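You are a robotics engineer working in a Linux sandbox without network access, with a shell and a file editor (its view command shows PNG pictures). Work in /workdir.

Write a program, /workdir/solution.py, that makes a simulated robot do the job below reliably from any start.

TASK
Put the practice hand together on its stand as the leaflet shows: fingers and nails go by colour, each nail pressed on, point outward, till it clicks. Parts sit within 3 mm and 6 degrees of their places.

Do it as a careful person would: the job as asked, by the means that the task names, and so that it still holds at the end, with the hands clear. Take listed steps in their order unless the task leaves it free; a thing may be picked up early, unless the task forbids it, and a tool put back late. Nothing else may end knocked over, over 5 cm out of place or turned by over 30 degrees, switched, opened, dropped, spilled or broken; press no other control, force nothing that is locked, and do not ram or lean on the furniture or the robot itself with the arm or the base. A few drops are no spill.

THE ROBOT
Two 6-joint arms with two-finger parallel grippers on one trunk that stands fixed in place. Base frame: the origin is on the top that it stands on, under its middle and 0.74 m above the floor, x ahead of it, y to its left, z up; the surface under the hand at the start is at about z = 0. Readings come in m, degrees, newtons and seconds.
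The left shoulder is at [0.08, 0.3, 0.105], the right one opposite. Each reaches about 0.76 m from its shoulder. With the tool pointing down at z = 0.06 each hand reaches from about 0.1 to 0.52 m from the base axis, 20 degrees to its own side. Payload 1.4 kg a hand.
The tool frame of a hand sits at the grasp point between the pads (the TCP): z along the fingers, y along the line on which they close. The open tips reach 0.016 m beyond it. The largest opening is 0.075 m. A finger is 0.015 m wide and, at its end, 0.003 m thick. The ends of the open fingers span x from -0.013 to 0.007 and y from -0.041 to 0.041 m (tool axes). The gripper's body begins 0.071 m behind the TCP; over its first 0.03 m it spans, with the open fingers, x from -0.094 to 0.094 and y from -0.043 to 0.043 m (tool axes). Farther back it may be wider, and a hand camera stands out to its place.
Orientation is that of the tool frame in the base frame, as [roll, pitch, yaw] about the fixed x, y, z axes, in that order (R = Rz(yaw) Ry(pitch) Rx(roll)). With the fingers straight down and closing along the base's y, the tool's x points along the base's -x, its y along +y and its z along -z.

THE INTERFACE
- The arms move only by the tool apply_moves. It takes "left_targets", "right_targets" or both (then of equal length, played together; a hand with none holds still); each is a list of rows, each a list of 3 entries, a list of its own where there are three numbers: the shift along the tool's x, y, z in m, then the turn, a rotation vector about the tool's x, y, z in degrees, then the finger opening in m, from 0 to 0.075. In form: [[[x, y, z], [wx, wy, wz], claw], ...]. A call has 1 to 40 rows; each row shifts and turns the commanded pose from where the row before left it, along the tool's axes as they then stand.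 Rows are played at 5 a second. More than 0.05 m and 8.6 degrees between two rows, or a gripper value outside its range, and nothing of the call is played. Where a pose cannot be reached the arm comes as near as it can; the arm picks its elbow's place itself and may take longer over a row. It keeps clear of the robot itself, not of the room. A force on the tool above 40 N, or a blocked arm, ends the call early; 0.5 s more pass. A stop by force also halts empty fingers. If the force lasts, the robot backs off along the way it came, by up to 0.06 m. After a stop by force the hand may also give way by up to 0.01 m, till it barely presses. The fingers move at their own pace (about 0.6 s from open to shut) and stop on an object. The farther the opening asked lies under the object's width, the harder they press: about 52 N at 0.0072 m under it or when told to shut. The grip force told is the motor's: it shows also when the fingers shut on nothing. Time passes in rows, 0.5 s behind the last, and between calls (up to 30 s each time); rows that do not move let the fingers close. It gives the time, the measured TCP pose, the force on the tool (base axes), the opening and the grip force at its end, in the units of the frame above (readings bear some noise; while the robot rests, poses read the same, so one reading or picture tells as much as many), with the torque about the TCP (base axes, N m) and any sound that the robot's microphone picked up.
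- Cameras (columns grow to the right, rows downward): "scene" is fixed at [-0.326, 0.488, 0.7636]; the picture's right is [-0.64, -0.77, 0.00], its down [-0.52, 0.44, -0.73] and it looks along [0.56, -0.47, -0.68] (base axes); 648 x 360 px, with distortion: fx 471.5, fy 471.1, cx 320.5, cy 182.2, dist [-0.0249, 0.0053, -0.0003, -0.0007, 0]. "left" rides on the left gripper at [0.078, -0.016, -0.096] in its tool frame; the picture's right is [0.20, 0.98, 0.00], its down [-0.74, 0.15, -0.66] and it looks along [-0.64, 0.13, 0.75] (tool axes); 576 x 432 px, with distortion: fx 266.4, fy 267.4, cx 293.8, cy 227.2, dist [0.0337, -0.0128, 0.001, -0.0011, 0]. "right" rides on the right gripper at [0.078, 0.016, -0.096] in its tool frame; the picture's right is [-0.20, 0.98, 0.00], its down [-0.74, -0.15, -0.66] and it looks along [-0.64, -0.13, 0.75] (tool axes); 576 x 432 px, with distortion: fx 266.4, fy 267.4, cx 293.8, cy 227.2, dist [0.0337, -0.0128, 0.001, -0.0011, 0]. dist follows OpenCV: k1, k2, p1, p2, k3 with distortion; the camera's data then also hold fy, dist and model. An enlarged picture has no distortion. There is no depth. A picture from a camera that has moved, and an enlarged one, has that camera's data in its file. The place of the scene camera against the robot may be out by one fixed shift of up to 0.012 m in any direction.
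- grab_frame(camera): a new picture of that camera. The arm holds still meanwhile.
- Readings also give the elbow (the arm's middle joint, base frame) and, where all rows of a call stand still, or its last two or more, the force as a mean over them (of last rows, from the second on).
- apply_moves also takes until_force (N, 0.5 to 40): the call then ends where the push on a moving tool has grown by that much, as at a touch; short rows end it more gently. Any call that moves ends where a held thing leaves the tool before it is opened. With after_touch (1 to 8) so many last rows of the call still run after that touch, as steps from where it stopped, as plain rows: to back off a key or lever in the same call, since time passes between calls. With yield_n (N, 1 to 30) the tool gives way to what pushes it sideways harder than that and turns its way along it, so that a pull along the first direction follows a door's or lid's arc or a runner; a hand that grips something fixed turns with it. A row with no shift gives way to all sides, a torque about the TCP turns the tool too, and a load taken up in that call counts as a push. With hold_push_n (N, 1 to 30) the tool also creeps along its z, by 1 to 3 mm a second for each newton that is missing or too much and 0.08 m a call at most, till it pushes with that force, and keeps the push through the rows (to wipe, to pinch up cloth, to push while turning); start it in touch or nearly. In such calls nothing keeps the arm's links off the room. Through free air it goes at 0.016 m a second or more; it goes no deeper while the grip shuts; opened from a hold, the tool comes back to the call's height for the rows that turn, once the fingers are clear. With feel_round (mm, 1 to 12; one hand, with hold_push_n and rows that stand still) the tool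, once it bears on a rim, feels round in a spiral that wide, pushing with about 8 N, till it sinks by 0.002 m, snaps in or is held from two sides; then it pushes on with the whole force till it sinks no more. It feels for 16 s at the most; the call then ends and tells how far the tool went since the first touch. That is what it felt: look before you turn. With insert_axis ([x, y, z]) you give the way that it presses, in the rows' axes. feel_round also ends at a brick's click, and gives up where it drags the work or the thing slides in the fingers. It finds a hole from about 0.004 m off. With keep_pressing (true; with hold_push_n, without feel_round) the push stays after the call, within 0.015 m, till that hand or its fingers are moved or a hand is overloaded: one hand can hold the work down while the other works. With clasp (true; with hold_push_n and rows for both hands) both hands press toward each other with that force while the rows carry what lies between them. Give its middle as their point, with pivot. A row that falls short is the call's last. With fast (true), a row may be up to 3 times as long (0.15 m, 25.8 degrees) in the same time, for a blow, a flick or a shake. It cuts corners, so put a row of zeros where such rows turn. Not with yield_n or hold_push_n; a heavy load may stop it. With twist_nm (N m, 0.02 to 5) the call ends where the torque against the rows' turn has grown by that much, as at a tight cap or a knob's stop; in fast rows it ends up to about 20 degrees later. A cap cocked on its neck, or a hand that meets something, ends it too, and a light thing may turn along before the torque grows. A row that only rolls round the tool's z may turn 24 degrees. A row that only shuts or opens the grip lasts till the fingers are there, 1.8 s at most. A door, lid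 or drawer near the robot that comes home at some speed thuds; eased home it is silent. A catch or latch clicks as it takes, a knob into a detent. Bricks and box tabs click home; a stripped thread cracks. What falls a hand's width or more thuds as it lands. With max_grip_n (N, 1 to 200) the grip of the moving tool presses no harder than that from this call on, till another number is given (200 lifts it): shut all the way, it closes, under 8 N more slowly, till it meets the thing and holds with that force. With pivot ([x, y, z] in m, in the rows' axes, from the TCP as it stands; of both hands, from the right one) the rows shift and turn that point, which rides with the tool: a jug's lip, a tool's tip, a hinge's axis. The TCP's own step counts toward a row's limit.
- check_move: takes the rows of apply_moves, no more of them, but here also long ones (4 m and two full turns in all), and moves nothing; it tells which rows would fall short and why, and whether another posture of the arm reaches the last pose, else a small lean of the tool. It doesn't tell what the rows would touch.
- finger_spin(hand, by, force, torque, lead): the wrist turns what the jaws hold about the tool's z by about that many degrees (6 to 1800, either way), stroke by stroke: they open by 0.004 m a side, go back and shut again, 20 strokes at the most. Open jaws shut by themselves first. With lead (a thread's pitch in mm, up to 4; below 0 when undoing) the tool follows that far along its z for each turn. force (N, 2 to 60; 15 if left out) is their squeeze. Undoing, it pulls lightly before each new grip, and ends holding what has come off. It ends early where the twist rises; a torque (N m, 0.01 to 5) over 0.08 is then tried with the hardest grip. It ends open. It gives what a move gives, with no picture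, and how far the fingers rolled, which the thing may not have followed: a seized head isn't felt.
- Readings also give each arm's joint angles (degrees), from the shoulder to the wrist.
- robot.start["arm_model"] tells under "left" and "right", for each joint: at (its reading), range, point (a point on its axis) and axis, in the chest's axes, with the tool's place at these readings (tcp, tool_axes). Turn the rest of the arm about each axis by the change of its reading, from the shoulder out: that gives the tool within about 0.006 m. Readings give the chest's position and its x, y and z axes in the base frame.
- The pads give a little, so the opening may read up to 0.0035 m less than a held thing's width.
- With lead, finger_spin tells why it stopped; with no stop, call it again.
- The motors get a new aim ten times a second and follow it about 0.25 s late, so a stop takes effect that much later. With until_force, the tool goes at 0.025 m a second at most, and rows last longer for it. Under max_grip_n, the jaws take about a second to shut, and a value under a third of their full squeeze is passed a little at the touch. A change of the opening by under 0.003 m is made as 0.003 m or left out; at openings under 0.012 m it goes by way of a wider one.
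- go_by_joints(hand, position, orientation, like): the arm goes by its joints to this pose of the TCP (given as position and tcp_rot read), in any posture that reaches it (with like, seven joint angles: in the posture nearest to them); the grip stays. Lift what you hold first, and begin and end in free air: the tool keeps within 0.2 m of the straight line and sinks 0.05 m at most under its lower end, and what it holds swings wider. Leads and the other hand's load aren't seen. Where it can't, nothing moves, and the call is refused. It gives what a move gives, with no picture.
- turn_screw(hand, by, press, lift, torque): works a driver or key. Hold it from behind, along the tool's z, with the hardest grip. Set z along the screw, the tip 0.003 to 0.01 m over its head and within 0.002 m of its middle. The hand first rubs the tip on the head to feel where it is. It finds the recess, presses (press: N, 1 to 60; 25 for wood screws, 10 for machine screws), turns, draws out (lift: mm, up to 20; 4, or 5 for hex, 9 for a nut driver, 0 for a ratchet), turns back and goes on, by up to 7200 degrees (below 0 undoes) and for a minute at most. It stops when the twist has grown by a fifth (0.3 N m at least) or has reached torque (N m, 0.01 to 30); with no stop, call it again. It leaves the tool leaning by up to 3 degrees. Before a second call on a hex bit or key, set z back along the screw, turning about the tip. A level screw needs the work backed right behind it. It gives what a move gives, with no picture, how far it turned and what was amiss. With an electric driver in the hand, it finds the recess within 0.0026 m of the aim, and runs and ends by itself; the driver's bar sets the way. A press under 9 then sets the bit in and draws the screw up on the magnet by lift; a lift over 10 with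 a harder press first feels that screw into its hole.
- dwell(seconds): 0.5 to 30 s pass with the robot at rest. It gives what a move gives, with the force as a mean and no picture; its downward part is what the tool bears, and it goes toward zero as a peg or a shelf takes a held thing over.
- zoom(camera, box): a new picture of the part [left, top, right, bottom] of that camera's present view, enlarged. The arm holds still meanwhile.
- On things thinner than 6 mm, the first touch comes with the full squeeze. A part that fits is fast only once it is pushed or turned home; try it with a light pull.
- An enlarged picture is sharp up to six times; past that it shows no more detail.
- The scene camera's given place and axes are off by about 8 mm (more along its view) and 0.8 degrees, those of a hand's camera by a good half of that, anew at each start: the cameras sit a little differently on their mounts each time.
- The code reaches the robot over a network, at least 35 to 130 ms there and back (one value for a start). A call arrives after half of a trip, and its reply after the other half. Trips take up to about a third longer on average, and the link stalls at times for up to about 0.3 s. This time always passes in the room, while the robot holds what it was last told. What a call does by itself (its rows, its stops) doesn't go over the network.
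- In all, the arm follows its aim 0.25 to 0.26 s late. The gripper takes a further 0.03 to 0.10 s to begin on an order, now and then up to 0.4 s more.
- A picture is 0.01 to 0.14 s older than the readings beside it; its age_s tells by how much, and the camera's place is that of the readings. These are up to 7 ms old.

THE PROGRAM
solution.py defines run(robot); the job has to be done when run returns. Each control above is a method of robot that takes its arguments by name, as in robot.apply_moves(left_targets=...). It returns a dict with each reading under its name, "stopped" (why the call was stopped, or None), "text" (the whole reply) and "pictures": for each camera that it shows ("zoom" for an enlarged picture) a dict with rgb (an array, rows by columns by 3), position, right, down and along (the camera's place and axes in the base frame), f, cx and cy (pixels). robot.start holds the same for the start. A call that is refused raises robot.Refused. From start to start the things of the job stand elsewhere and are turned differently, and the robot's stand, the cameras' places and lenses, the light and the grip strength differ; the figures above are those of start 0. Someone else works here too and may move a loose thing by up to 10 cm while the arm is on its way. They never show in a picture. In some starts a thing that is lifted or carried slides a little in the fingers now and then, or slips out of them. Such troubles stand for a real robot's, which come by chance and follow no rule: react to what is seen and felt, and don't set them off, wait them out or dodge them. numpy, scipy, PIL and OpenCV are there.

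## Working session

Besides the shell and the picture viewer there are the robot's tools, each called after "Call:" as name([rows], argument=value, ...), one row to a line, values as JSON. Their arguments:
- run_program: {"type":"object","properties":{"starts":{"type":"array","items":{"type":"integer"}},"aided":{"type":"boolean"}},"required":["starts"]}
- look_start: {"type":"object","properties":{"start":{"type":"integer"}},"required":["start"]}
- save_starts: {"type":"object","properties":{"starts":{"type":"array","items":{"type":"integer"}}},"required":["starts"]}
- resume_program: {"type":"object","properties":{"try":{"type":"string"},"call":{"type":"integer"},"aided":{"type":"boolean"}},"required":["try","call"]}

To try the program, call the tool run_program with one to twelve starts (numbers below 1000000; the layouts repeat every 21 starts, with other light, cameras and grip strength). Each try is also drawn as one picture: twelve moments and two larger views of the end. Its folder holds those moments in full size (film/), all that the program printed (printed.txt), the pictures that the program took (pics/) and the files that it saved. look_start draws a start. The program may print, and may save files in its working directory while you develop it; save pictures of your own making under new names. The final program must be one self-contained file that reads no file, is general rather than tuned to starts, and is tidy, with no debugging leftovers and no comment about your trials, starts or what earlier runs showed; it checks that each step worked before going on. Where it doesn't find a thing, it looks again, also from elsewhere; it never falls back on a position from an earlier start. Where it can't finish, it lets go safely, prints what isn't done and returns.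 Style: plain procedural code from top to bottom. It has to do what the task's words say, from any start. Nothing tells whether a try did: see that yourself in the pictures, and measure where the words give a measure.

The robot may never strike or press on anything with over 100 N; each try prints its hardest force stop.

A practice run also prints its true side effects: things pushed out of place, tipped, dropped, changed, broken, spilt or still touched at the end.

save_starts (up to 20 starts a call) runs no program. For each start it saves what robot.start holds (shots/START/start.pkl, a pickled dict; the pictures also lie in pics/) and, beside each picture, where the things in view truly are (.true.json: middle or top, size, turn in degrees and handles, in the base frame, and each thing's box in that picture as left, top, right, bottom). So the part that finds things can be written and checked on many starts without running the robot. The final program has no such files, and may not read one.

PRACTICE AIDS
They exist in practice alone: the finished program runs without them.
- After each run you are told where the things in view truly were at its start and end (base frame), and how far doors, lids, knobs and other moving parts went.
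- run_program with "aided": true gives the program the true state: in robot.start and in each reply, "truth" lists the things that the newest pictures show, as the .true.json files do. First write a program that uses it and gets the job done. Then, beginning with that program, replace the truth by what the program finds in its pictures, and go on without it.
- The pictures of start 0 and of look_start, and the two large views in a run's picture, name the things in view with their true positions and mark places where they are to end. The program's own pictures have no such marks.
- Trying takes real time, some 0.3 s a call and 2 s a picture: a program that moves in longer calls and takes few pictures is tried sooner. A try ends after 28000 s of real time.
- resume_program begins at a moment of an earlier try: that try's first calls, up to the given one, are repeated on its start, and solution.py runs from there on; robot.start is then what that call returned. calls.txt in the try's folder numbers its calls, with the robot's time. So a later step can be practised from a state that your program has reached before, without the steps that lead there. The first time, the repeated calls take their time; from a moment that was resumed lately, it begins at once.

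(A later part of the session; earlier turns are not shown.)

```bash
cd /workdir; cat src/40_filter.py src/50_seeing.py
```

```text
# ---------------------------------------------------------------- what is known, and how well

def claim_slots(job, spreads):
    """Make room in the filter for more unknowns."""
    first = len(job.covariance)
    job.covariance = np.pad(job.covariance, (0, len(spreads)))
    slots = np.arange(first, first + len(spreads))
    job.covariance[slots, slots] = np.square(spreads)
    return slots


def new_body(job, name, kind, form=None, colour=None):
    """Something with a pose: in the base frame, or in the tool frame while a hand has it."""
    body = Record(name=name, kind=kind, shape=form, colour=colour, pose=None, hand=None, seen=False, likeness=0.0,
                  seated=False, clicked=False, nudges=0, parent=None, seat=None, slots=claim_slots(job, np.zeros(6)))
    job.bodies.append(body)
    return body


def spread(x, y, z, about_x, about_y, about_z):
    """Standard deviations of a pose, given in mm and degrees."""
    return np.array([x * MM, y * MM, z * MM, about_x * DEG, about_y * DEG, about_z * DEG])


def certainty(*deviations):
    """The information matrix for standard deviations of a pose in mm and degrees."""
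    return np.diag(spread(*deviations) ** -2)


def assume(job, body, pose, spreads, hand=None):
    """Forget what was known of a body's pose and begin anew from a guess."""
    body.pose, body.hand = pose, hand
    job.covariance[body.slots, :] = job.covariance[:, body.slots] = 0
    job.covariance[body.slots, body.slots] = np.square(spreads)


def loosen(job, body, spreads, about=None):
    """Allow that a body has shifted, and turned about its origin or about a point in its outer frame."""
    changes = np.diag(spreads)
    if about is not None:
        changes[:, :3] += np.cross(changes[:, 3:], body.pose[:3, 3] - about)
    job.covariance[np.ix_(body.slots, body.slots)] += changes.T @ changes


def place_of(body, changes=None):
    """A body's pose in the base frame, if need be for each row of changes to the unknowns."""
    pose = body.pose if changes is None else nudged(body.pose, changes[..., body.slots])
    if body.hand is None:
        return pose
    errors = None if changes is None else body.hand.errors + changes[..., body.hand.slots]
    return tool_pose(body.hand, errors) @ pose


def slopes_of(job, pose_for):
    """A pose that depends on the unknowns, and its slopes by them (6 x unknowns)."""
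    poses = pose_for(np.vstack([np.zeros(len(job.covariance)), 1e-6 * np.eye(len(job.covariance))]))
    return poses[0], step_between(poses[0], poses[1:]).T / 1e-6


def rebase(job, body, pose_for, spreads, hand=None):
    """Give a body a pose that follows from other unknowns, keeping the ties between them."""
    pose, slopes = slopes_of(job, pose_for)
    ties = slopes @ job.covariance
    job.covariance[body.slots, :] = ties
    job.covariance[:, body.slots] = ties.T
    job.covariance[np.ix_(body.slots, body.slots)] = ties @ slopes.T + np.diag(np.square(spreads))
    body.pose, body.hand = pose, hand


def attach(job, body, arm, spreads):
    rebase(job, body, lambda changes: inverse(place_of(arm.jaws, changes)) @ place_of(body, changes), spreads, arm)
    arm.load = body


def detach(job, arm, spreads):
    body, arm.load = arm.load, None
    body.seen = False
    if body.kind == "palm":
        body.shape = palm_shape()
    rebase(job, body, lambda changes: place_of(body, changes), spreads)


def sighting(job, camera, body):
    """A body's expected pose before a camera, with its slopes and covariance."""
    pose, slopes = slopes_of(job, lambda changes: inverse(place_of(camera, changes)) @ place_of(body, changes))
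    return pose, slopes, slopes @ job.covariance @ slopes.T + 1e-12 * np.eye(6)


def apply_changes(job, changes):
    for arm in job.arms:
        arm.errors = arm.errors + changes[arm.slots]
    for body in job.bodies:
        if body.pose is not None:
            body.pose = nudged(body.pose, changes[body.slots])


def learn(job, camera, body, seen, information):
    """Take in a body's pose before a camera, known with this information matrix."""
    total = np.zeros(len(job.covariance))
    for _ in range(3):
        expected, slopes, prior = sighting(job, camera, body)
        gain = job.covariance @ slopes.T @ np.linalg.solve(np.eye(6) + information @ prior, information)
        changes = gain @ (step_between(expected, seen) + slopes @ total) - total
        apply_changes(job, changes)
        total += changes
    job.covariance -= gain @ slopes @ job.covariance
    job.covariance = (job.covariance + job.covariance.T) / 2


def note_joints(job, arm, path):
    """Follow an arm along read joint angles; what was learnt of its slack fades as it moves."""
    path = np.vstack([arm.q, path])
    for turns in np.diff(path, axis=0):
        arm.play = np.clip(arm.play - turns / (0.15 * DEG), -1, 1)
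    moved = np.maximum(np.abs(path - arm.q).max(0) - 0.06 * DEG, 0)
    kept = np.exp(-moved / (4 * DEG) - moved.sum() / (60 * DEG))
    slots = arm.slots[6:12]
    arm.errors[6:12] *= kept
    job.covariance[slots, :] *= kept[:, None]
    job.covariance[:, slots] *= kept
    job.covariance[slots, slots] += (1 - kept ** 2) * SLACK_SPREAD ** 2
    job.covariance[arm.slots[:6], arm.slots[:6]] += (0.015 * DEG) ** 2 * moved.sum()
    arm.q = path[-1]


# ---------------------------------------------------------------- pictures

def picture_pose(picture):
    left, _, right = np.linalg.svd(np.array([picture["right"], picture["down"], picture["along"]]).T)
    return frame(left @ right, picture["position"])


def take_view(job, camera, window=None):
    """An undistorted picture of a window of a camera's view, or of all of it."""
    window = [0, 0, *camera.size] if window is None else window
    reply = listen(job, job.robot.zoom(camera=camera.name, box=[int(round(edge)) for edge in window]))
    picture = reply["pictures"]["zoom"]
    if camera.hand:
        note_joints(job, camera.hand, read_joints(camera.hand, picture_pose(picture) @ inverse(camera.nominal)))
    image = cv2.GaussianBlur(picture["rgb"].astype(np.float32) / 255, (0, 0), 0.7)
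    return Record(camera=camera, image=image, focal=picture["f"], centre=np.array([picture["cx"], picture["cy"]]),
                  size=np.array(image.shape[1::-1]), pose=place_of(camera))


def project(lens, points):
    """Pixels of points that are given in the frame of a camera or view."""
    return points[..., :2] / np.maximum(points[..., 2:], 1e-3) * lens.focal + lens.centre


def pixels_of(view, points):
    return project(view, carry(inverse(view.pose), points))


def within(lens, pixels, border=2):
    return ((pixels > border) & (pixels < lens.size - 1 - border)).all(-1)


def view_of(job, camera, points, margin):
    """A picture enlarged on points in the base frame, with a margin in m round them."""
    seen = carry(inverse(place_of(camera)), points)
    pixels = np.clip(project(camera, seen), 0, camera.size)
    low, high = pixels.min(0), pixels.max(0)
    border = margin * camera.focal / max(seen[:, Z].mean(), 0.05)
    half = camera.size / 2 * np.clip(((high - low + 2 * border) / camera.size).max(), 1 / 6, 1)
    middle = np.clip((low + high) / 2, half, camera.size - half)
    return take_view(job, camera, [*(middle - half), *(middle + half)])


def sample(image, pixels):
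    """An image's values at any array of pixel places."""
    flat = pixels.reshape(-1, 2).astype(np.float32)
    padded = np.pad(flat, ((0, -len(flat) % 1024), (0, 0))).reshape(-1, 1024, 2)
    values = cv2.remap(image, padded, None, cv2.INTER_LINEAR, borderMode=cv2.BORDER_REPLICATE)
    return values.reshape((-1,) + image.shape[2:])[:len(flat)].reshape(pixels.shape[:-1] + image.shape[2:])


def wide_view(job, camera, tiles):
    """All of a camera's view, put together from so many enlarged pictures a side."""
    view = Record(camera=camera, focal=camera.focal * tiles, centre=(camera.centre + 0.5) * tiles - 0.5,
                  size=camera.size.astype(int) * tiles)
    view.image = np.zeros((*view.size[::-1], 3), np.float32)
    for corner in np.stack(combinations(range(tiles), range(tiles)), -1):
        window = np.clip(np.r_[corner - 0.03, corner + 1.03] / tiles, 0, 1) * np.tile(camera.size, 2)
        tile = take_view(job, camera, window)
        scale = view.focal / tile.focal
        cv2.warpAffine(tile.image, np.c_[scale * np.eye(2), view.centre - scale * tile.centre], view.size.tolist(),
                       view.image, cv2.INTER_LINEAR, cv2.BORDER_TRANSPARENT)
    view.pose = place_of(camera)
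    return view


def solids_of(body):
    return jaw_solids(body.hand.opening) if body.kind == "jaws" else body.shape.solids


def in_sight(job, eye, points, ignored=(), margin=0.4 * MM):
    """Whether no known thing lies between an eye and each point, all in the base frame."""
    clear = np.ones(len(points), bool)
    for body in job.bodies:
        if body.kind == "camera" or body.pose is None or any(body is other for other in ignored):
            continue
        back = inverse(place_of(body))
        local_eye, local = carry(back, [eye])[0], carry(back, points)
        short = local + unit(local_eye - local) * (1.2 * MM + 3 * margin)
        for faces in solids_of(body):
            clear &= ~hides(faces, local_eye, short, margin)
    return clear


# ---------------------------------------------------------------- fitting shapes to pictures

def hull_outline(view, pose, part):
    """Evenly spaced points round a mark's outline, in the body's frame, and their outward normals."""
    pixels = project(view, carry(pose, part.corners))
    order = cv2.convexHull(pixels.astype(np.float32), returnPoints=False)[:, 0]
    following = np.roll(order, -1)
    sides = pixels[following] - pixels[order]
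    ends = np.cumsum(length(sides))
    places = (np.arange(part.count) + 0.5) / part.count * ends[-1]
    side = np.searchsorted(ends, places)
    share = 1 - (ends[side] - places) / np.maximum(length(sides[side]), 1e-9)
    depths = carry(pose, part.corners)[:, Z]
    near, far = depths[order[side]], depths[following[side]]
    share = (share * near / (share * near + (1 - share) * far))[:, None]
    points = part.corners[order[side]] * (1 - share) + part.corners[following[side]] * share
    kept = part.keep(points) if part.keep else np.ones(len(points), bool)
    return points[kept], unit(sides[side][kept, ::-1] * (1, -1))


def jaw_outline(view, pose, arm):
    counts = (5, 4, 4, 8, 2, 4, 7, 7)
    points, ahead = [], []
    for side in (-1, 1):
        corners = JAW_OUTLINE * MM * (1, side, 1) + (0, side * arm.opening / 2, 0)
        face_shows = arm.opening > 0.03 and arm.opening / 2 - side * arm.camera.nominal[Y, 3] > 0.012
        for start, end, count in zip(corners, corners[1:], counts if face_shows else counts[:5]):
            points += [start + (end - start) * (k + 0.5) / count for k in range(count)]
            ahead += [unit(end - start) * 0.1 * MM] * count
    points = np.array(points)
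    along = unit(project(view, carry(pose, points + ahead)) - project(view, carry(pose, points)))
    return points, along[:, ::-1] * (1, -1)


def outline(job, view, body, pose):
    """The points of a body's marks that should show in a view, with normal, tone and noise of each."""
    if body.kind == "jaws":
        points, normals = jaw_outline(view, pose, body.hand)
        tones, noise = np.zeros((len(points), 3)), np.full(len(points), 0.15 * MM)
        shows = np.ones(len(points), bool)
    else:
        parts = [hull_outline(view, pose, part) for part in body.shape.marks]
        counts = [len(part[0]) for part in parts]
        points, normals = (np.vstack(column) for column in zip(*parts))
        tones = np.repeat([part.tone for part in body.shape.marks], counts, 0)
        noise = np.repeat([part.noise for part in body.shape.marks], counts)
        eye = inverse(pose)[:3, 3]
        shows = in_sight(job, view.pose[:3, 3], carry(view.pose @ pose, points), [body])
        for faces in body.shape.solids:
            shows &= ~hides(faces, eye, points + unit(eye - points) * MM, -0.5 * MM)
    seen = carry(pose, points)
    shows &= within(view, project(view, seen), 4) & (seen[:, Z] > 0.03)
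    return Record(points=points[shows], normals=normals[shows], tones=tones[shows], noise=noise[shows])


def find_edges(view, pixels, line, reach):
    """For each outline point, how far along its normal the best fitting edge lies, and its strength."""
    stride = max(0.5, reach.max() / 24)
    offsets = np.arange(-reach.max() - 2 * stride, reach.max() + 2.5 * stride, stride)
    across = pixels[:, None] + offsets[:, None] * line.normals[:, None]
    along = line.normals[:, None, ::-1] * (1, -1)
    profiles = sum(sample(view.image, across + side * along) for side in (-1.5, 0, 1.5)) / 3
    inner, outer, offsets = profiles[:, :-4], profiles[:, 4:], offsets[2:-2]
    ratio = np.log((inner + 0.04) / (outer + 0.04))
    match = (unit(ratio) * line.tones[:, None]).sum(-1)
    match = np.where(line.tones.any(-1)[:, None], np.clip(3 * match - 0.2, 0, 1), 1)
    strength = length(np.sqrt(inner + 0.02) - np.sqrt(outer + 0.02)) * match
    favoured = strength * np.exp(-0.7 * (offsets / reach[:, None]) ** 2) * (np.abs(offsets) <= reach[:, None])
    best = np.clip(favoured.argmax(1), 1, len(offsets) - 2)
    before, peak, after = (strength[np.arange(len(best)), best + k] for k in (-1, 0, 1))
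    fine = np.clip((before - after) / np.minimum(2 * (before - 2 * peak + after), -1e-6), -1, 1)
    return offsets[best] + stride * fine, peak


def pixel_slopes(view, pose, points):
    """Pixels of a body's points and their slopes by a nudge of its pose (points x 2 x 6)."""
    pixels = project(view, carry(nudged(pose, np.vstack([np.zeros(6), 1e-6 * np.eye(6)])), points))
    return pixels[0], np.moveaxis(pixels[1:] - pixels[0], 0, -1) / 1e-6


def best_offset(view, pixels, line, radius):
    """The shift in the picture, up to a radius, that lays an outline best on edges."""
    stride = max(1.0, radius / 14)
    shifts = np.stack(combinations(*[np.arange(-radius, radius + stride, stride)] * 2), -1)
    image = np.log(cv2.GaussianBlur(view.image, (0, 0), stride) + 0.04)
    places, out = pixels + shifts[:, None], (1 + stride) * line.normals
    ratio = sample(image, places - out) - sample(image, places + out)
    steps = np.where(line.tones.any(-1), (ratio * line.tones).sum(-1), length(ratio))
    score = np.clip(steps, -0.1, 0.4).mean(1) * np.exp(-0.15 * (length(shifts) / radius) ** 2)
    return shifts[score.argmax()]


def fit_outline(job, view, body, expected, prior, start=None):
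    """Fit a body's pose before the camera to the edges in a view, within what was expected."""
    pose, pull = expected if start is None else start, np.linalg.inv(prior)
    line = outline(job, view, body, pose)
    if len(line.points) < 12:
        return None
    if start is None:
        pixels, slopes = pixel_slopes(view, pose, line.points)
        middle = slopes.mean(0)
        scatter = middle @ prior @ middle.T
        offset = best_offset(view, pixels, line, np.clip(3.5 * np.sqrt(np.linalg.eigvalsh(scatter)[-1]), 4, 90))
        pose = nudged(pose, prior @ middle.T @ np.linalg.solve(scatter + np.eye(2), offset))
    for reach in (2.5, 1.6, 1.0, 0.7, 0.5, 0.5):
        line = outline(job, view, body, pose)
        if len(line.points) < 12:
            return None
        scale = view.focal / carry(pose, line.points)[:, Z]
        noise = np.hypot(line.noise * scale, 0.4)
        pixels = project(view, carry(pose, line.points))
        offsets, strength = find_edges(view, pixels, line, np.maximum(reach * MM * scale, 3 * noise))
        targets = pixels + offsets[:, None] * line.normals
        trust = np.clip((strength - 0.015) / 0.05, 0, 1)
        for _ in range(3):
            pixels, slopes = pixel_slopes(view, pose, line.points)
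            slopes = (slopes * line.normals[..., None]).sum(1)
            misses = ((targets - pixels) * line.normals).sum(1)
            weights = trust / (1 + (misses / (noise * 4 * reach)) ** 2) ** 2 / noise ** 2 / 4
            # A blurred edge may lie a little inside or outside the true one, all round alike.
            shared = weights @ slopes / (weights.sum() + (body.kind == "jaws") * 1e9 + 1 / 0.5 ** 2)
            information = (slopes - shared).T @ (weights[:, None] * slopes)
            urge = (slopes - shared).T @ (weights * misses)
            pose = nudged(pose, np.linalg.solve(information + pull, urge - pull @ step_between(expected, pose)))
    away = step_between(expected, pose)
    information = information + 1e-4 * pull
    agree = (trust > 0.25) & (np.abs(misses) < 2.5 * noise)
    return Record(pose=pose, information=information, seen=nudged(pose, np.linalg.solve(information, pull @ away)),
                  surprise=np.sqrt(away @ pull @ away), match=agree.mean(), count=agree.sum(), middle=carry(pose, line.points).mean(0),
                  quality=np.mean(trust * np.exp(-0.5 * (misses / noise) ** 2)))


def tempered(fit):
    """A fit's information, with the errors that no number of edge points averages out."""
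    sight = unit(fit.middle)
    errors = np.diag(spread(0.1, 0.1, 0.1, 0.25, 0.25, 0.25))
    errors[:, :3] += np.cross(errors[:, 3:], fit.pose[:3, 3] - fit.middle)
    errors = np.vstack([errors, np.r_[0.006 * length(fit.middle) * sight, 0, 0, 0]])
    return np.linalg.solve(np.eye(6) + fit.information @ errors.T @ errors, fit.information)


def observe(job, view, body, least_match=0.55):
    """Look for a body in a view where it is expected; if it is there, learn from it."""
    view.pose = place_of(view.camera)
    expected, _, prior = sighting(job, view.camera, body)
    fit = fit_outline(job, view, body, expected, prior)
    if fit is None or fit.match < least_match or fit.surprise > 10 * fit.match:
        return False
    if fit.surprise > 4:
        loosen(job, body, (fit.surprise - 4) * (spread(1, 1, 1, 1, 1, 1) if body.hand else spread(1.5, 1.5, 0, 0, 0, 0.7)))
    learn(job, view.camera, body, fit.seen, tempered(fit))
    view.pose = place_of(view.camera)
    return True


def corners_of(body):
    return carry(place_of(body), body.shape.corners)


def doubt_of(job, camera, body):
    """How far off a body may be from where a camera expects it, in m."""
    return np.sqrt(np.trace(sighting(job, camera, body)[2][:2, :2]))


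def marks_in_view(job, camera, body):
    view = Record(**{**vars(camera), "pose": place_of(camera)})
    return outline(job, view, body, inverse(view.pose) @ place_of(body))


def look_at(job, camera, body, **limits):
    """Take a picture of those marks of a body that should show, and learn from it if they do."""
    marks = marks_in_view(job, camera, body).points
    points = carry(place_of(body), marks) if len(marks) >= 12 else corners_of(body)
    return observe(job, view_of(job, camera, points, 5 * MM + 3 * doubt_of(job, camera, body)), body, **limits)


def calibrate_camera(job, arm):
    """Find where a hand's camera sits, from how its own jaws look at three openings."""
    window = np.array([0.26, 0.28, 0.76, 0.78]) * np.tile(arm.camera.size, 2)
    for opening in (0.02, 0.045, WIDE_OPEN):
        set_opening(job, arm, opening)
        view = take_view(job, arm.camera, window)
        expected, _, prior = sighting(job, arm.camera, arm.jaws)
        line = outline(job, view, arm.jaws, expected)
        span = np.linspace(-1, 1, 25) * np.clip(3 * np.sqrt(np.trace(prior[:3, :3]) / 3), 1.5 * MM, 16 * MM)
        trials = shift(*combinations(span, span, span)) @ expected
        image = cv2.GaussianBlur(np.sqrt(view.image.mean(2)), (0, 0), 2.5)
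        pixels = project(view, carry(trials, line.points))
        steps = np.abs(sample(image, pixels + 4 * line.normals) - sample(image, pixels - 4 * line.normals))
        fit = fit_outline(job, view, arm.jaws, expected, prior, trials[np.minimum(steps, 0.15).sum(1).argmax()])
        if fit and fit.match > 0.6 and fit.surprise < 6:
            learn(job, arm.camera, arm.jaws, fit.seen, fit.information)
```

```bash
cd /workdir; cat src/60_moving.py; cat src/20_shapes.py
```

```text
# ---------------------------------------------------------------- moving
# The joints are springs with dry friction: each comes to rest a little short of its aim. How much
# is learnt as the arm moves, and a push is made by leading the aims farther beyond the joints.

def read_pose(reply, side):
    turn = Rotation.from_euler("xyz", reply[side + "_tcp_rot"], degrees=True)
    return frame(turn.as_matrix(), reply[side + "_position"])


def read_joints(arm, tool):
    """Joint angles from a read tool pose. The angles that are told settle what the pose leaves vague."""
    q, (swing, lean, _, elbow, wrist, neck, roll) = joints_for(arm.base, tool), arm.angles
    mirror = -np.sign(arm.foot[Y])
    told = np.array([mirror * swing, lean, elbow, wrist, mirror * (neck - 90), mirror * roll]) * DEG
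    slopes = step_between(tool, links(arm.base, q + 1e-6 * np.eye(6))[-1]) / 1e-6 * DEG / spread(1, 1, 1, 0.4, 0.4, 0.4)
    return q + np.linalg.solve(slopes @ slopes.T + np.eye(6), told - q)


def note_reading(job, arm, reply, on_the_way=()):
    arm.angles, arm.opening = reply[arm.side + "_joint angles"], max(reply[arm.side + "_opening"], 0.0)
    reached = read_joints(arm, read_pose(reply, arm.side))
    note_joints(job, arm, np.array([q for q in on_the_way if abs(q[0] - reached[0]) > DEG] + [reached]))


def rows_for(arm, aims):
    """Rows that lead from the present aim through joint aims, split where they would be too long."""
    corners = np.vstack([arm.aim, aims])
    tools = links(arm.base, corners)[-1]
    steps = step_between(tools[:-1], tools[1:])
    counts = np.maximum(length(steps[:, :3]) / 0.042, length(steps[:, 3:]) / (7.5 * DEG)).astype(int) + 1
    between = [np.linspace(start, end, count + 1)[1:] for start, end, count in zip(corners, aims, counts)]
    tools = links(arm.base, np.vstack([arm.aim] + between))[-1]
    steps = step_between(np.eye(4), inverse(tools[:-1]) @ tools[1:])
    return [[step[:3].tolist(), (step[3:] / DEG).tolist(), float(arm.grip)] for step in steps]


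def listen(job, reply):
    """Note the time of a reply, and whether the part at hand was heard to click."""
    job.time = reply.get("t", job.time)
    job.part.clicked |= any(sound in str(reply.get("heard", "")) for sound in ("snap", "click"))
    return reply


def renew_aim(job, arm):
    """Rows are steps from the robot's aim, so give it an aim that is known, right where the arm is."""
    aim, arm.adrift = arm.q + USUAL_LEAD, False
    tool = links(arm.base, aim)[-1]
    try:
        reply = job.robot.go_by_joints(
            hand=arm.side, position=tool[:3, 3].tolist(), like=list(arm.angles),
            orientation=Rotation.from_matrix(tool[:3, :3]).as_euler("xyz", degrees=True).tolist())
    except job.robot.Refused as refusal:
        say('REFUSED', refusal)
        return
    arm.aim, arm.lead = aim, USUAL_LEAD
    note_reading(job, arm, reply)
    say('renewed', arm.side, ((arm.aim - arm.q) / DEG).round(2).tolist())


def send(job, arm, aims, **options):
    """Play joint aims in one call, and see that it ran to its end with the load still in the jaws."""
    reply = listen(job, job.robot.apply_moves(**{arm.side + "_targets": rows_for(arm, aims)}, **options))
    stopped, fell_short = reply["stopped"], "out of reach" in reply["text"]
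    note_reading(job, arm, reply, [] if stopped or fell_short else aims[:-1])
    arm.aim = arm.q if stopped else aims[-1]
    for each in job.arms:
        each.adrift |= bool(stopped)
    if fell_short and not stopped:
        renew_aim(job, arm)
    if arm.load is not None and ("left the tool" in str(stopped) or arm.opening < arm.width / 2 - 2 * MM):
        body = arm.load
        detach(job, arm, np.zeros(6))
        raise Setback(f"the {body.name} slipped out of the jaws")
    if stopped or fell_short:
        raise Setback(f"the {arm.side} arm stopped short")


def band_of(arm, q):
    """How far friction holds each joint from its aim. The shoulder's grows as the arm stretches out."""
    reach = length((links(arm.base, q)[2][..., :3, 3] - arm.foot)[..., :2])
    return arm.band * np.maximum(reach[..., None] / 0.32, 0.5) ** np.array([0, 1, 0, 0, 0, 0])


def lead_of(arm, q):
    """How far the aims have to lead the joints, with the weight of the load."""
    if arm.load is None:
        return arm.lead
    return arm.lead + HANDLING[arm.load.kind].weight * point_slopes(arm, arm.load.pose[:3, 3], q)[Z] / STIFFNESS


def learn_friction(arm, turned, ways):
    """Fit the band in which friction holds each joint to where the joint has come to rest."""
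    ways = np.where(ways != 0, ways, np.sign(turned) * (np.abs(turned) > 0.1 * DEG))
    lag, band = arm.aim - arm.q - lead_of(arm, arm.q), band_of(arm, arm.q)
    beyond = lag - np.where(ways != 0, ways * band, np.clip(lag, -band, band))
    gain = 0.6 if np.abs(turned).max() < 10 * DEG else 0.3
    arm.lead = np.clip(arm.lead + np.where(ways != 0, gain, 1) * np.clip(beyond, -0.6 * DEG, 0.6 * DEG), -2 * DEG, 2 * DEG)
    arm.band = np.clip(arm.band + 0.15 * ways * beyond * (gain > 0.5), 0.7 * FRICTION_BAND, 1.5 * FRICTION_BAND)


def follow(job, arm, path, free=True):
    """Move through read joint angles, a row for each."""
    aims, ways, before, start = [], np.zeros(6), arm.q, arm.q
    for q in path:
        moving = np.abs(q - before) > 0.02 * DEG
        ways, before = np.where(moving, np.sign(q - before), ways), np.where(moving, q, before)
        aims.append(q + lead_of(arm, q) + ways * band_of(arm, q))
    for first in range(0, len(aims), 30):
        send(job, arm, aims[first:first + 30])
    if free:
        miss = step_between(*links(arm.base, np.array([path[-1], arm.q]))[-1])
        H.misses.append(np.r_[np.abs(arm.q - start).max(), miss, arm.lead, arm.band, start, path[-1], arm.aim, arm.q, H.t])
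        if length(miss[:3]) > 0.02 or length(miss[3:]) > 4 * DEG:
            say('DESYNC', arm.side, mmdeg(miss), 'at', arm.q / DEG)
            renew_aim(job, arm)
            raise Setback(f"the {arm.side} arm was held up")
        learn_friction(arm, arm.q - start, ways)


def line_between(start, end, pace):
    """Poses along a straight line from after its start to its end, at most pace metres apart."""
    step = step_between(start, end)
    count = int(max(1, np.ceil(length(step[:3]) / pace), np.ceil(length(step[3:]) / (5 * DEG))))
    return nudged(start, np.linspace(0, 1, count + 1)[1:, None] * step)


def path_through(arm, tools):
    path = readings_for(arm, np.array(tools))
    if joint_room(path).min() < -JOINT_RESERVE:
        raise Setback(f"the {arm.side} arm cannot reach")
    return path


def glide(job, arm, tool, pace=0.015, free=True):
    """Move the tool along a straight line."""
    follow(job, arm, path_through(arm, line_between(tool_pose(arm), tool, pace)), free)


def sweep(arm, start, end):
    """Joint angles on the way from start to end, eased at both ends and close enough together to be rows."""
    tools = links(arm.base, np.linspace(start, end, 21))[-1]
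    steps = step_between(tools[:-1], tools[1:])
    count = int(20 * max(length(steps[:, :3]).max() / 0.03, length(steps[:, 3:]).max() / (6 * DEG))) + 1
    shares = np.r_[0.4, np.arange(1, count), count - 0.4, count] / count
    return start + shares[:, None] * (end - start)


def point_slopes(arm, spot, q=None):
    """How a spot of the tool moves with each joint (3 x 6), where the arm is or at joint angles q."""
    q = arm.q if q is None else q
    places = carry(links(arm.base, q + np.vstack([np.zeros(6), 1e-6 * np.eye(6)]))[-1], [spot])[:, 0]
    return (places[1:] - places[0]).T / 1e-6


def spot_at(arm, spot):
    return carry(tool_pose(arm), [spot])[0]


def home_in(job, arm, spot, target, tolerance, drop=0.0):
    """Bring a spot of the tool to where the shoulder alone would lower it by drop onto a target.

    The wrist and the shoulder are moved first, since they take the finest steps.
    """
    lead = arm.lead
    for attempt in range(8):
        slopes = point_slopes(arm, spot)
        miss = target - spot_at(arm, spot) + drop * slopes[:, 1] / slopes[Z, 1]
        if attempt > 2 and length(miss) > 5 * MM:
            arm.lead = lead
            raise Setback(f"something is in the way of the {arm.side} hand")
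        shares = (slopes * (0.005, 0.3, 0.005, 1, 1, 0)).T
        turns = shares @ np.linalg.solve(slopes @ shares, miss)
        shifts = np.abs(turns) * length(slopes.T) / tolerance / (1, 6 if drop else 1, 1, 1, 1, 1)
        if shifts.max() < 1:
            return
        follow(job, arm, [arm.q + np.clip(turns, -2 * DEG, 2 * DEG) * (shifts > 0.7)])


def sink(job, arm, depth):
    """Lower the tool by the shoulder alone, which leaves the wrist as it was set. What it meets stops it gently."""
    level, downward = spot_at(arm, TIP)[Z] - depth, -np.eye(6)[1] / point_slopes(arm, TIP)[Z, 1]
    follow(job, arm, np.linspace(arm.q, arm.q + depth * downward, 5)[1:], free=False)
    for _ in range(2):
        short = spot_at(arm, TIP)[Z] - level
        if short > 0.7 * MM:
            send(job, arm, [arm.aim + min(short, 4 * MM) * downward] * 2)


def push(job, arm, tools, spot, force):
    """Lead the tool through poses while a spot of it pushes with a force in N, given in the base's axes."""
    send(job, arm, path_through(arm, tools) + arm.lead + force @ point_slopes(arm, spot) / STIFFNESS)


def press(job, arm, spot, forces, way=0.012):
    """Push straight down with growing forces until the part clicks, then ease off.

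    It also ends where the spot skids aside, or sinks beyond the way it has to go, by more than the arm's give
    makes it seem to.
    """
    start = tool_pose(arm)

    def bear(force):
        push(job, arm, [raised(start, spot_at(arm, spot)[Z] - carry(start, [spot])[0, Z])] * 2, spot, -force * UP)
        return spot_at(arm, spot) - carry(start, [spot])[0]

    for force in forces:
        moved = bear(force)
        say(' force', force, moved * 1000)
        if -moved[Z] > way + 0.27 * force * MM or length(moved[:2]) > (3.5 + 0.3 * force) * MM or job.part.clicked:
            break
    bear(0.4 * force)
    bear(0)


def set_opening(job, arm, opening, force=200):
    """Open or shut the jaws where they are, and wait for them."""
    arm.grip = opening
    send(job, arm, np.tile(arm.q + arm.lead, (2 if force > 60 else 7, 1)), max_grip_n=force)

# ---------------------------------------------------------------- shapes
# Sizes in this section are in mm. A shape has solids, for sight lines and clearance; marks, which
# are convex outlines that show in a picture as a step of a known tone; and probes, which are groups
# of points at which a sort of surface has to show (1) or must not show (-1).

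COLOURS = ("red", "yellow", "green", "blue", "purple")
TONES = {"red": (2, -1, -1), "yellow": (1, 1, -2), "green": (-3, 2, 1), "blue": (-1, 0, 1),
         "purple": (1, -2, 1), "skin": (3, -1, -2), "dark": (-1, -1, -1), "bright": (1, 1, 1)}

PLATE_TOP = 12
PIN_TOP = 29
HOLDER_TOP = 5
POST_TOP = 20
PIN_MIDDLE = (8.5, -40.0)
HOLES = (-19.1, 19.1)
PALM_TOP = 21.1
WRIST_WIDTH = 47.9
DOTS = {"red": (-33.14, -1.46, 20.35), "yellow": (-26.42, 42.51, 20.1), "green": (-8.06, 47.89, 21.9),
        "blue": (10.03, 45.22, 21.9), "purple": (26.14, 35.76, 20.65)}
SOCKETS = {"red": (-45.2, 4.97, 62.2), "yellow": (-31.77, 55.55, 22.2), "green": (-9.13, 61.6, 4.5),
           "blue": (13.03, 58.64, -12.8), "purple": (33.43, 47.48, -32.0)}
PALM_PINCHES = ((0, -62, 0, 45), (-21.4, 62.5, 13, 14), (2.3, 64, -4, 14), (24.7, 56.5, -22, 14),
                (-40.5, 53, 12, 5), (40.3, 45, -18, 4), (-50, -0.5, 52, 5), (-43.5, 14.5, 62, 6))
SOCKET_RADIUS = 6.9
SOCKET_MOUTH = 9.6
SLOT_PLACES = {"red": 46.0, "yellow": 66.1, "green": 75.3, "blue": 68.25, "purple": 52.0}
FINGER_WIDTHS = {"red": 17.8, "yellow": 17.3, "green": 17.3, "blue": 17.15, "purple": 16.4}
BED_TOP = 9.15
NAIL_TOP = 6.3
TAB_MIDDLE = -3.5
TAB_DEPTH = 5.8
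TAB_WIDTH = 3
# The leaflet's panels: the middle of each, and its half sides.
PANELS = np.array([[(-134.3, 191.3), (41.6, -8.4), (13.1, 38.8)], [(-0.4, 188.1), (39, -7.7), (12.4, 36.4)],
                   [(133.7, 191), (42.3, -8.3), (12.8, 39.1)], [(-134.4, 58.8), (41.9, -8.3), (12.9, 38.9)],
                   [(-0.3, 71.1), (47.8, -9.2), (15.2, 45.3)], [(134, 64.5), (44.4, 0), (0, 52.3)]])


def mark(corners, sort, count, noise=0.1, keep=None):
    return Record(corners=np.asarray(corners, float) * MM, sort=sort, tone=unit(np.array(TONES[sort], float)),
                  count=count, noise=noise * MM, keep=keep)


def border(half_x, half_y, z, shares=(-0.85, -0.3, 0.3, 0.85)):
    """Points along the sides of a level rectangle."""
    shares = np.array(shares)
    return np.vstack([box(half_x * shares, (-half_y, half_y), (z,)), box((-half_x, half_x), half_y * shares, (z,))])


def shape(solids, marks, probes=()):
    parts = [np.asarray(part, float) * MM for part in solids]
    corners = np.vstack(parts)
    size = length(np.ptp(corners, axis=0))
    filled = np.vstack([start + share * (part - start) for part in parts for start in part[::max(len(part) // 6, 1)]
                        for share in (0.25, 0.5, 0.75, 1)])
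    filled = filled[np.argsort(filled[:, Z], kind="stable")]
    spaced = np.unique(np.round(filled / (size / 9)), axis=0, return_index=True)[1]
    probes = [Record(sort=sort, sign=sign, points=np.asarray(points, float) * MM) for sort, sign, points in probes]
    return Record(solids=[solid(part) for part in solids], parts=parts, marks=marks, probes=probes,
                  corners=corners[ConvexHull(corners).vertices], points=filled[spaced])


def middle_of(body):
    return (body.shape.corners.min(0) + body.shape.corners.max(0)) / 2


def radius_of(body):
    return length(body.shape.corners - middle_of(body)).max()


def stand_shape():
    rim = np.vstack([ring(x, y, 0, 20) for x in (-87.5, 87.5) for y in (-106.5, 106.5)])
    plate = prism(rim, 0, PLATE_TOP - 0.5)
    x, y = PIN_MIDDLE
    pins = [box((x - 3.5, x + 3.5), (y + at - 3.5, y + at + 3.5), (PLATE_TOP, PIN_TOP - 2)) for at in HOLES]
    heads = [np.vstack([ring(x, y + at, PIN_TOP, 2.6), ring(x, y + at, PIN_TOP - 1.5, 4)]) for at in HOLES]
    return shape([plate] + pins, [mark(plate, "dark", 200, 0.6)] + [mark(head, "bright", 16, 0.3) for head in heads],
                 [("dark", 1, np.vstack([border(99, 118, PLATE_TOP), border(80, 100, PLATE_TOP)])),
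                  ("dark", -1, np.vstack([border(118, 137, 6), border(135, 155, 6)]))])


def holder_shape():
    plate = box((-110, 110), (-22, 22), (0, HOLDER_TOP))
    places = [(x, TAB_MIDDLE, 0) for x in range(-88, 89, 44)]
    posts = [box((-4.5, 4.5), (-7.5, 7.5), (HOLDER_TOP, POST_TOP)) + place for place in places]
    slots = [mark(box((-1.95, 1.95), (-4.75, 4.75), (POST_TOP,)) + place, "dark", 10, 0.5) for place in places]
    return shape([plate] + posts, [mark(plate, "bright", 80, 0.6)] + slots,
                 [("bright", 1, border(104, 16, HOLDER_TOP)), ("table", 1, np.vstack([border(117, 29, 2), border(126, 38, 2)]))])


def leaflet_shape():
    """A card that leans back on a foot, with its print toward -y."""
    card = [(x, y, z) for x in (-210, 210) for y, z in ((-96.5, 0), (96.5, 0), (54.5, 261.5), (58, 265))]

    def printed(panels, points):
        flat = (np.c_[np.ones(len(points)), points[:, :2]] @ PANELS[list(panels)]).reshape(-1, 2)
        return carry(shift(0, -96.5) @ spin(X, 60 * DEG), np.pad(flat, ((0, 0), (0, 1))))

    return shape([card], [mark(printed([k], border(1, 1, 0)), "dark", 24, 1.5) for k in range(6)],
                 [("dark", 1, printed((0, 4, 5), border(0.85, 0.85, 0, (-0.9, 0.9)))),
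                  ("dark", -1, printed(range(6), border(1.2, 1.15, 0, (-0.6, 0.6))))])


def trunk_shape():
    """The robot's post, which leans back from its foot, and the foot and plate of each arm."""
    post = [prism(ring(0, 0, 0, 60), 0, 80), np.vstack([ring(10, 0, 0, 40), ring(-215, 0, 900, 35)])]
    feet = [prism(ring(60, y, 0, 45), 0, 110) for y in (-300, 300)]
    plates = [box((20, 100), (y - 102, y + 102), (0, 20)) for y in (-300, 300)]
    return shape(post + feet + plates, [])


def palm_shape(width=WRIST_WIDTH):
    """The palm is soft: it is as much narrower as its wrist is squeezed."""
    wrist = box((-22.3, 22.3), (-74.5, -30), (0, 18))
    back = prism([(23, -33), (34, -21), (42, 50), (32, 57), (18, 65), (9, 68), (-5, 69), (-15, 68), (-30, 64), (-41, 59),
                  (-44, 46), (-42, 22), (-23, -33)], 0, 18)
    heel = prism([(-23, -33), (-56, 0), (-56, 5), (-51, 15), (-42, 20), (0, 0)], 0, 18)
    squeeze = (min(width / WRIST_WIDTH, 1), 1, 1)
    dots = [mark(ring(*DOTS[colour], 4.06) * squeeze, colour, 16) for colour in COLOURS]
    holes = [mark(ring(0, y, PALM_TOP, 4.5) * squeeze, "dark", 16, 0.2) for y in HOLES]
    inside = np.vstack([box((-14, 14), (-66, -45, -20), (18,)), box((-22, -8, 10, 24), (2, 28), (20,))])
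    outside = prism([(0, -88), (-36, -68), (36, -68), (-38, -45), (38, -45), (-58, -18), (50, -15), (54, 15), (56, 45),
                     (-58, 38), (-45, 74), (0, 83), (38, 72)], 9, 9)
    return shape([part * squeeze for part in (wrist, back, heel)], dots + holes,
                 [("skin", 1, inside), ("skin", -1, outside), ("skin", -1, list(DOTS.values()))])


def finger_section(y, width, top, insets):
    levels = (0, 0.08, 0.25, 0.5, 0.7, 0.85, 0.95, 1)
    return [(side * (width / 2 - inset), y, level * top) for level, inset in zip(levels, insets) for side in (-1, 1)]


def finger_shape(colour, nail_pose=None):
    """The origin lies under the ball's middle, with y toward the tip. A nail that has clicked on is part of it."""
    slot = SLOT_PLACES[colour]
    levels = ((0, 5.2), (2, 5.75), (5, 6.1), (8, 6.25), (10, 6.35), (12, 6.2), (14, 5.4), (15.3, 3.6), (16, 0.5))
    ball = np.vstack([ring(0, 0, z, radius, 24) for z, radius in levels])
    neck = box((-4.1, 4.1), (4, 16), (0, 12))
    rounded, flat = (2.2, 1, 0.2, 0, 0.33, 1.3, 2.95, 4.85), (1.8, 1.15, 0.4, 0, 0, 0, 0.13, 2.05)
    body = finger_section(16, FINGER_WIDTHS[colour], 15.35, rounded) + finger_section(slot - 10.5, 16.9, 15.35, rounded)
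    nose = ((-10.5, 16.05), (3, 16.1), (7, 15.05), (9.5, 12.5), (11.1, 5.65))
    tip = [corner for y, width in nose for corner in finger_section(slot + y, width, BED_TOP, flat)]
    solids = [ball, neck, body, tip]
    marks = [mark(ball, colour, 32, 0.15, lambda at: at[:, Y] < 3.5 * MM),
             mark(body, "skin", 40, 0.25, lambda at: np.abs(at[:, Y] / MM - (slot + 5.5) / 2) < (slot - 30) / 2),
             mark(tip, "skin", 40, 0.15, lambda at: at[:, Y] > (slot - 9) * MM)]
    coloured, skin = [ring(0, 0, 8, 3, 5), (0, 9, 6)], [box((-4, 4), np.linspace(22, slot - 12, 3), (8,))]
    beside = [box((-17, 17), np.linspace(18, slot + 5, 4), (7,)), box((-4, 4), (-12, slot + 21), (6,))]
    if nail_pose is None:
        marks.append(mark(box((-1.95, 1.95), (slot - 4.75, slot + 4.75), (BED_TOP - 0.3,)), "dark", 28))
        skin.append(box((-5, 5), (slot + 5,), (6,)))
    else:
        solids.append(carry(nail_pose, nail_shell(9, 7) * MM) / MM)
        marks.append(mark(carry(nail_pose, nail_shell(19, 13) * MM) / MM, colour, 72, 0.2))
        coloured.append(box((-3, 3), (slot, slot + 8), (12,)))
    return shape(solids, marks, [(colour, 1, np.vstack(coloured)), ("skin", 1, np.vstack(skin)), ("skin", -1, np.vstack(beside))])


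def nail_shell(steps, arcs):
    """Points on a nail's shell. The origin is the middle of its rim, with y toward the point."""
    stations = (0, 0.04, 0.12, 0.3, 0.55, 0.75, 0.9, 1)
    half_widths = (2.32, 5.04, 6.94, 7.65, 7.67, 7.01, 5.47, 2.65)
    heights = (2.7, 4.91, 5.96, 6.37, 6.06, 5.73, 4.97, 2.97)
    along = (1 - np.cos(np.linspace(0, np.pi, steps)))[:, None] / 2
    around = np.linspace(-np.pi / 2, np.pi / 2, arcs)
    x = PchipInterpolator(stations, half_widths)(along) * np.sin(around)
    z = PchipInterpolator(stations, heights)(along) * np.abs(np.cos(around)) ** 0.65
    return np.stack(np.broadcast_arrays(x, 27.7 * (along - 0.5), z), -1).reshape(-1, 3)


def nail_shape(colour):
    tab = box((-TAB_WIDTH / 2, TAB_WIDTH / 2), (TAB_MIDDLE - 4.2, TAB_MIDDLE + 4.2), (-TAB_DEPTH, 2))
    return shape([nail_shell(9, 7), tab], [mark(nail_shell(19, 13), colour, 72, 0.12)],
                 [(colour, 1, np.vstack([ring(0, 0, 3, 1, 10) * (size, 2.1 * size, 1) for size in (2.5, 5)])),
                  (colour, -1, np.vstack([ring(0, 0, 3, 1, 12) * (size, size + 6.5, 1) for size in (11, 16)]))])


def seat_on_stand():
    return shift(PIN_MIDDLE[X] * MM, PIN_MIDDLE[Y] * MM, PLATE_TOP * MM)


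def seat_on_palm(colour):
    x, y, angle = SOCKETS[colour]
    return shift(x * MM, y * MM) @ spin(Z, angle * DEG)


def seat_on_finger(colour):
    return shift(0, (SLOT_PLACES[colour] - TAB_MIDDLE) * MM, BED_TOP * MM)


# A jaw's outline in the tool frame, as x, distance from its inner face, and z: down the outer
# edge on the camera's side, round the tip, and back up the slanted edge.
JAW_OUTLINE = np.array([(7.77, 15.38, -34), (7.48, 10.52, -22), (7.24, 7.13, -13.25), (6.93, 5.52, -3),
                        (7.07, 2.33, 13.96), (6, 0, 14.47), (-5.2, -0.19, 13.74), (-26.9, 0.54, -11),
                        (-48.35, 2.11, -35)])
JAW_SLICES = ((14.3, -5, 2.3), (-3, -20, 5.5), (-13, -29, 7.2), (-34, -48, 15.4), (-71, -80, 24))
JAW_FRONT = 7.2
TIP = np.array([0, 0, 15.5]) * MM
WIDE_OPEN = 0.075
HOUSING = box((-94, 6), (-43, 43), (-130, -71))
GRIPPER_POINTS = np.vstack([box(np.linspace(-94, 6, 7), np.linspace(-45, 45, 7), (-71,)),
                            box((-94, -69, -44, -19, 6), (-45, -22, 0, 22, 45), (-105,)),
                            box((30, 55), (-20, 0, 20), (-110,)), box((68, 91), (-34, -17, 0, 17, 34), (-82,)),
                            box((108,), (-34, -17, 0, 17, 34), (-101, -115)), box((112,), (-17, 17), (-140,))]) * MM


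def jaw_solids(opening):
    """The gripper's housing, and each jaw as a stack of wedges."""
    return [solid(HOUSING)] + [solid([(x, side * (opening / 2 / MM + y), z) for z, back, thick in pair
                                      for x in (back, JAW_FRONT) for y in (0, thick)])
                               for side in (-1, 1) for pair in zip(JAW_SLICES, JAW_SLICES[1:])]


def jaw_points(opening):
    """Points round both jaws, closest together at their ends."""
    depths, backs, thicknesses = np.array(JAW_SLICES[::-1], float).T
    levels = ((TIP[Z] / MM, 4), (11.5, 2), (7, 3), (2, 2), (-4, 3), (-12, 2), (-22, 3), (-34, 2), (-52, 3))
    jaw = np.array([(x, y, z) for z, count in levels for x in np.linspace(np.interp(z, depths, backs), JAW_FRONT, count)
                    for y in (0, np.interp(z, depths, thicknesses))]) * MM + np.multiply.outer(opening, [(0, 0.5, 0)])
    return np.concatenate([jaw, jaw * (1, -1, 1)], -2)
```

```bash
cd /workdir; cat pre.sh st.sh; ls runs | tail -5; ./pre.sh 060 1069 570 600 230
```

```text
#!/bin/bash
# pre.sh run start from to [width]
grep -av "guessed\|renewed\|glimpse\|survey\| force \|stops so\|CHECK\|peek${6:+\|$6}" runs/$1_start$2/log.txt | awk -F'[][]' -v a=$3 -v b=$4 '$2>=a && $2<=b' | sed 's/seated False clicked False//; s/advance \([a-z ]*\) \[.*\] *T/adv T/; s/  */ /g; s/\[ /[/g; s/ \]/]/g; s/\(\.[0-9][0-9]\)[0-9]*/\1/g; s/\(fit [0-9]*\) [a-z]* \([a-z ]* m[^ ]* n[^ ]* s[^ ]*\).*/\1 \2/; s/; the commanded.*//; s/STOPPED stopped in//' | cut -c1-${5:-120} | uniq
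#!/bin/bash
# st.sh run : setbacks and outcome per start
for d in runs/$1_start*; do echo "== ${d##*start} $(grep -a 'END calls' $d/log.txt | cut -c1-30)"; grep -a "SETBACK\|FAILED\|EXC" $d/log.txt | sed 's/^\[[0-9]*\] //; s/ TRUE.*//; s/SETBACK //; s/the //g' | cut -c1-60 | sort | uniq -c | sort -rn | awk '{$1=$1; printf "%s; ", $0}'; echo; grep -a "review.*nail" $d/log.txt | grep -a TRUE | awk '{c=$3; t[c]=$NF} END{for(k in t)printf "%s t%s ",k,t[k]; print ""}'; done
059_start1036
059_start1043
059_start1048
060_start1057
060_start1069
[582] fit 114 yellow nail m0.99 n71 s2.6
[583] fit 115 yellow nail m1.00 n72 s1.3
[589] SETBACK the right arm stopped short
[592] adv T [368. -320. 6.] yaw -163 tilt 170
[592] pick right [-0. -4.4 16.2 90. 0. 162.] cost 1.4
```

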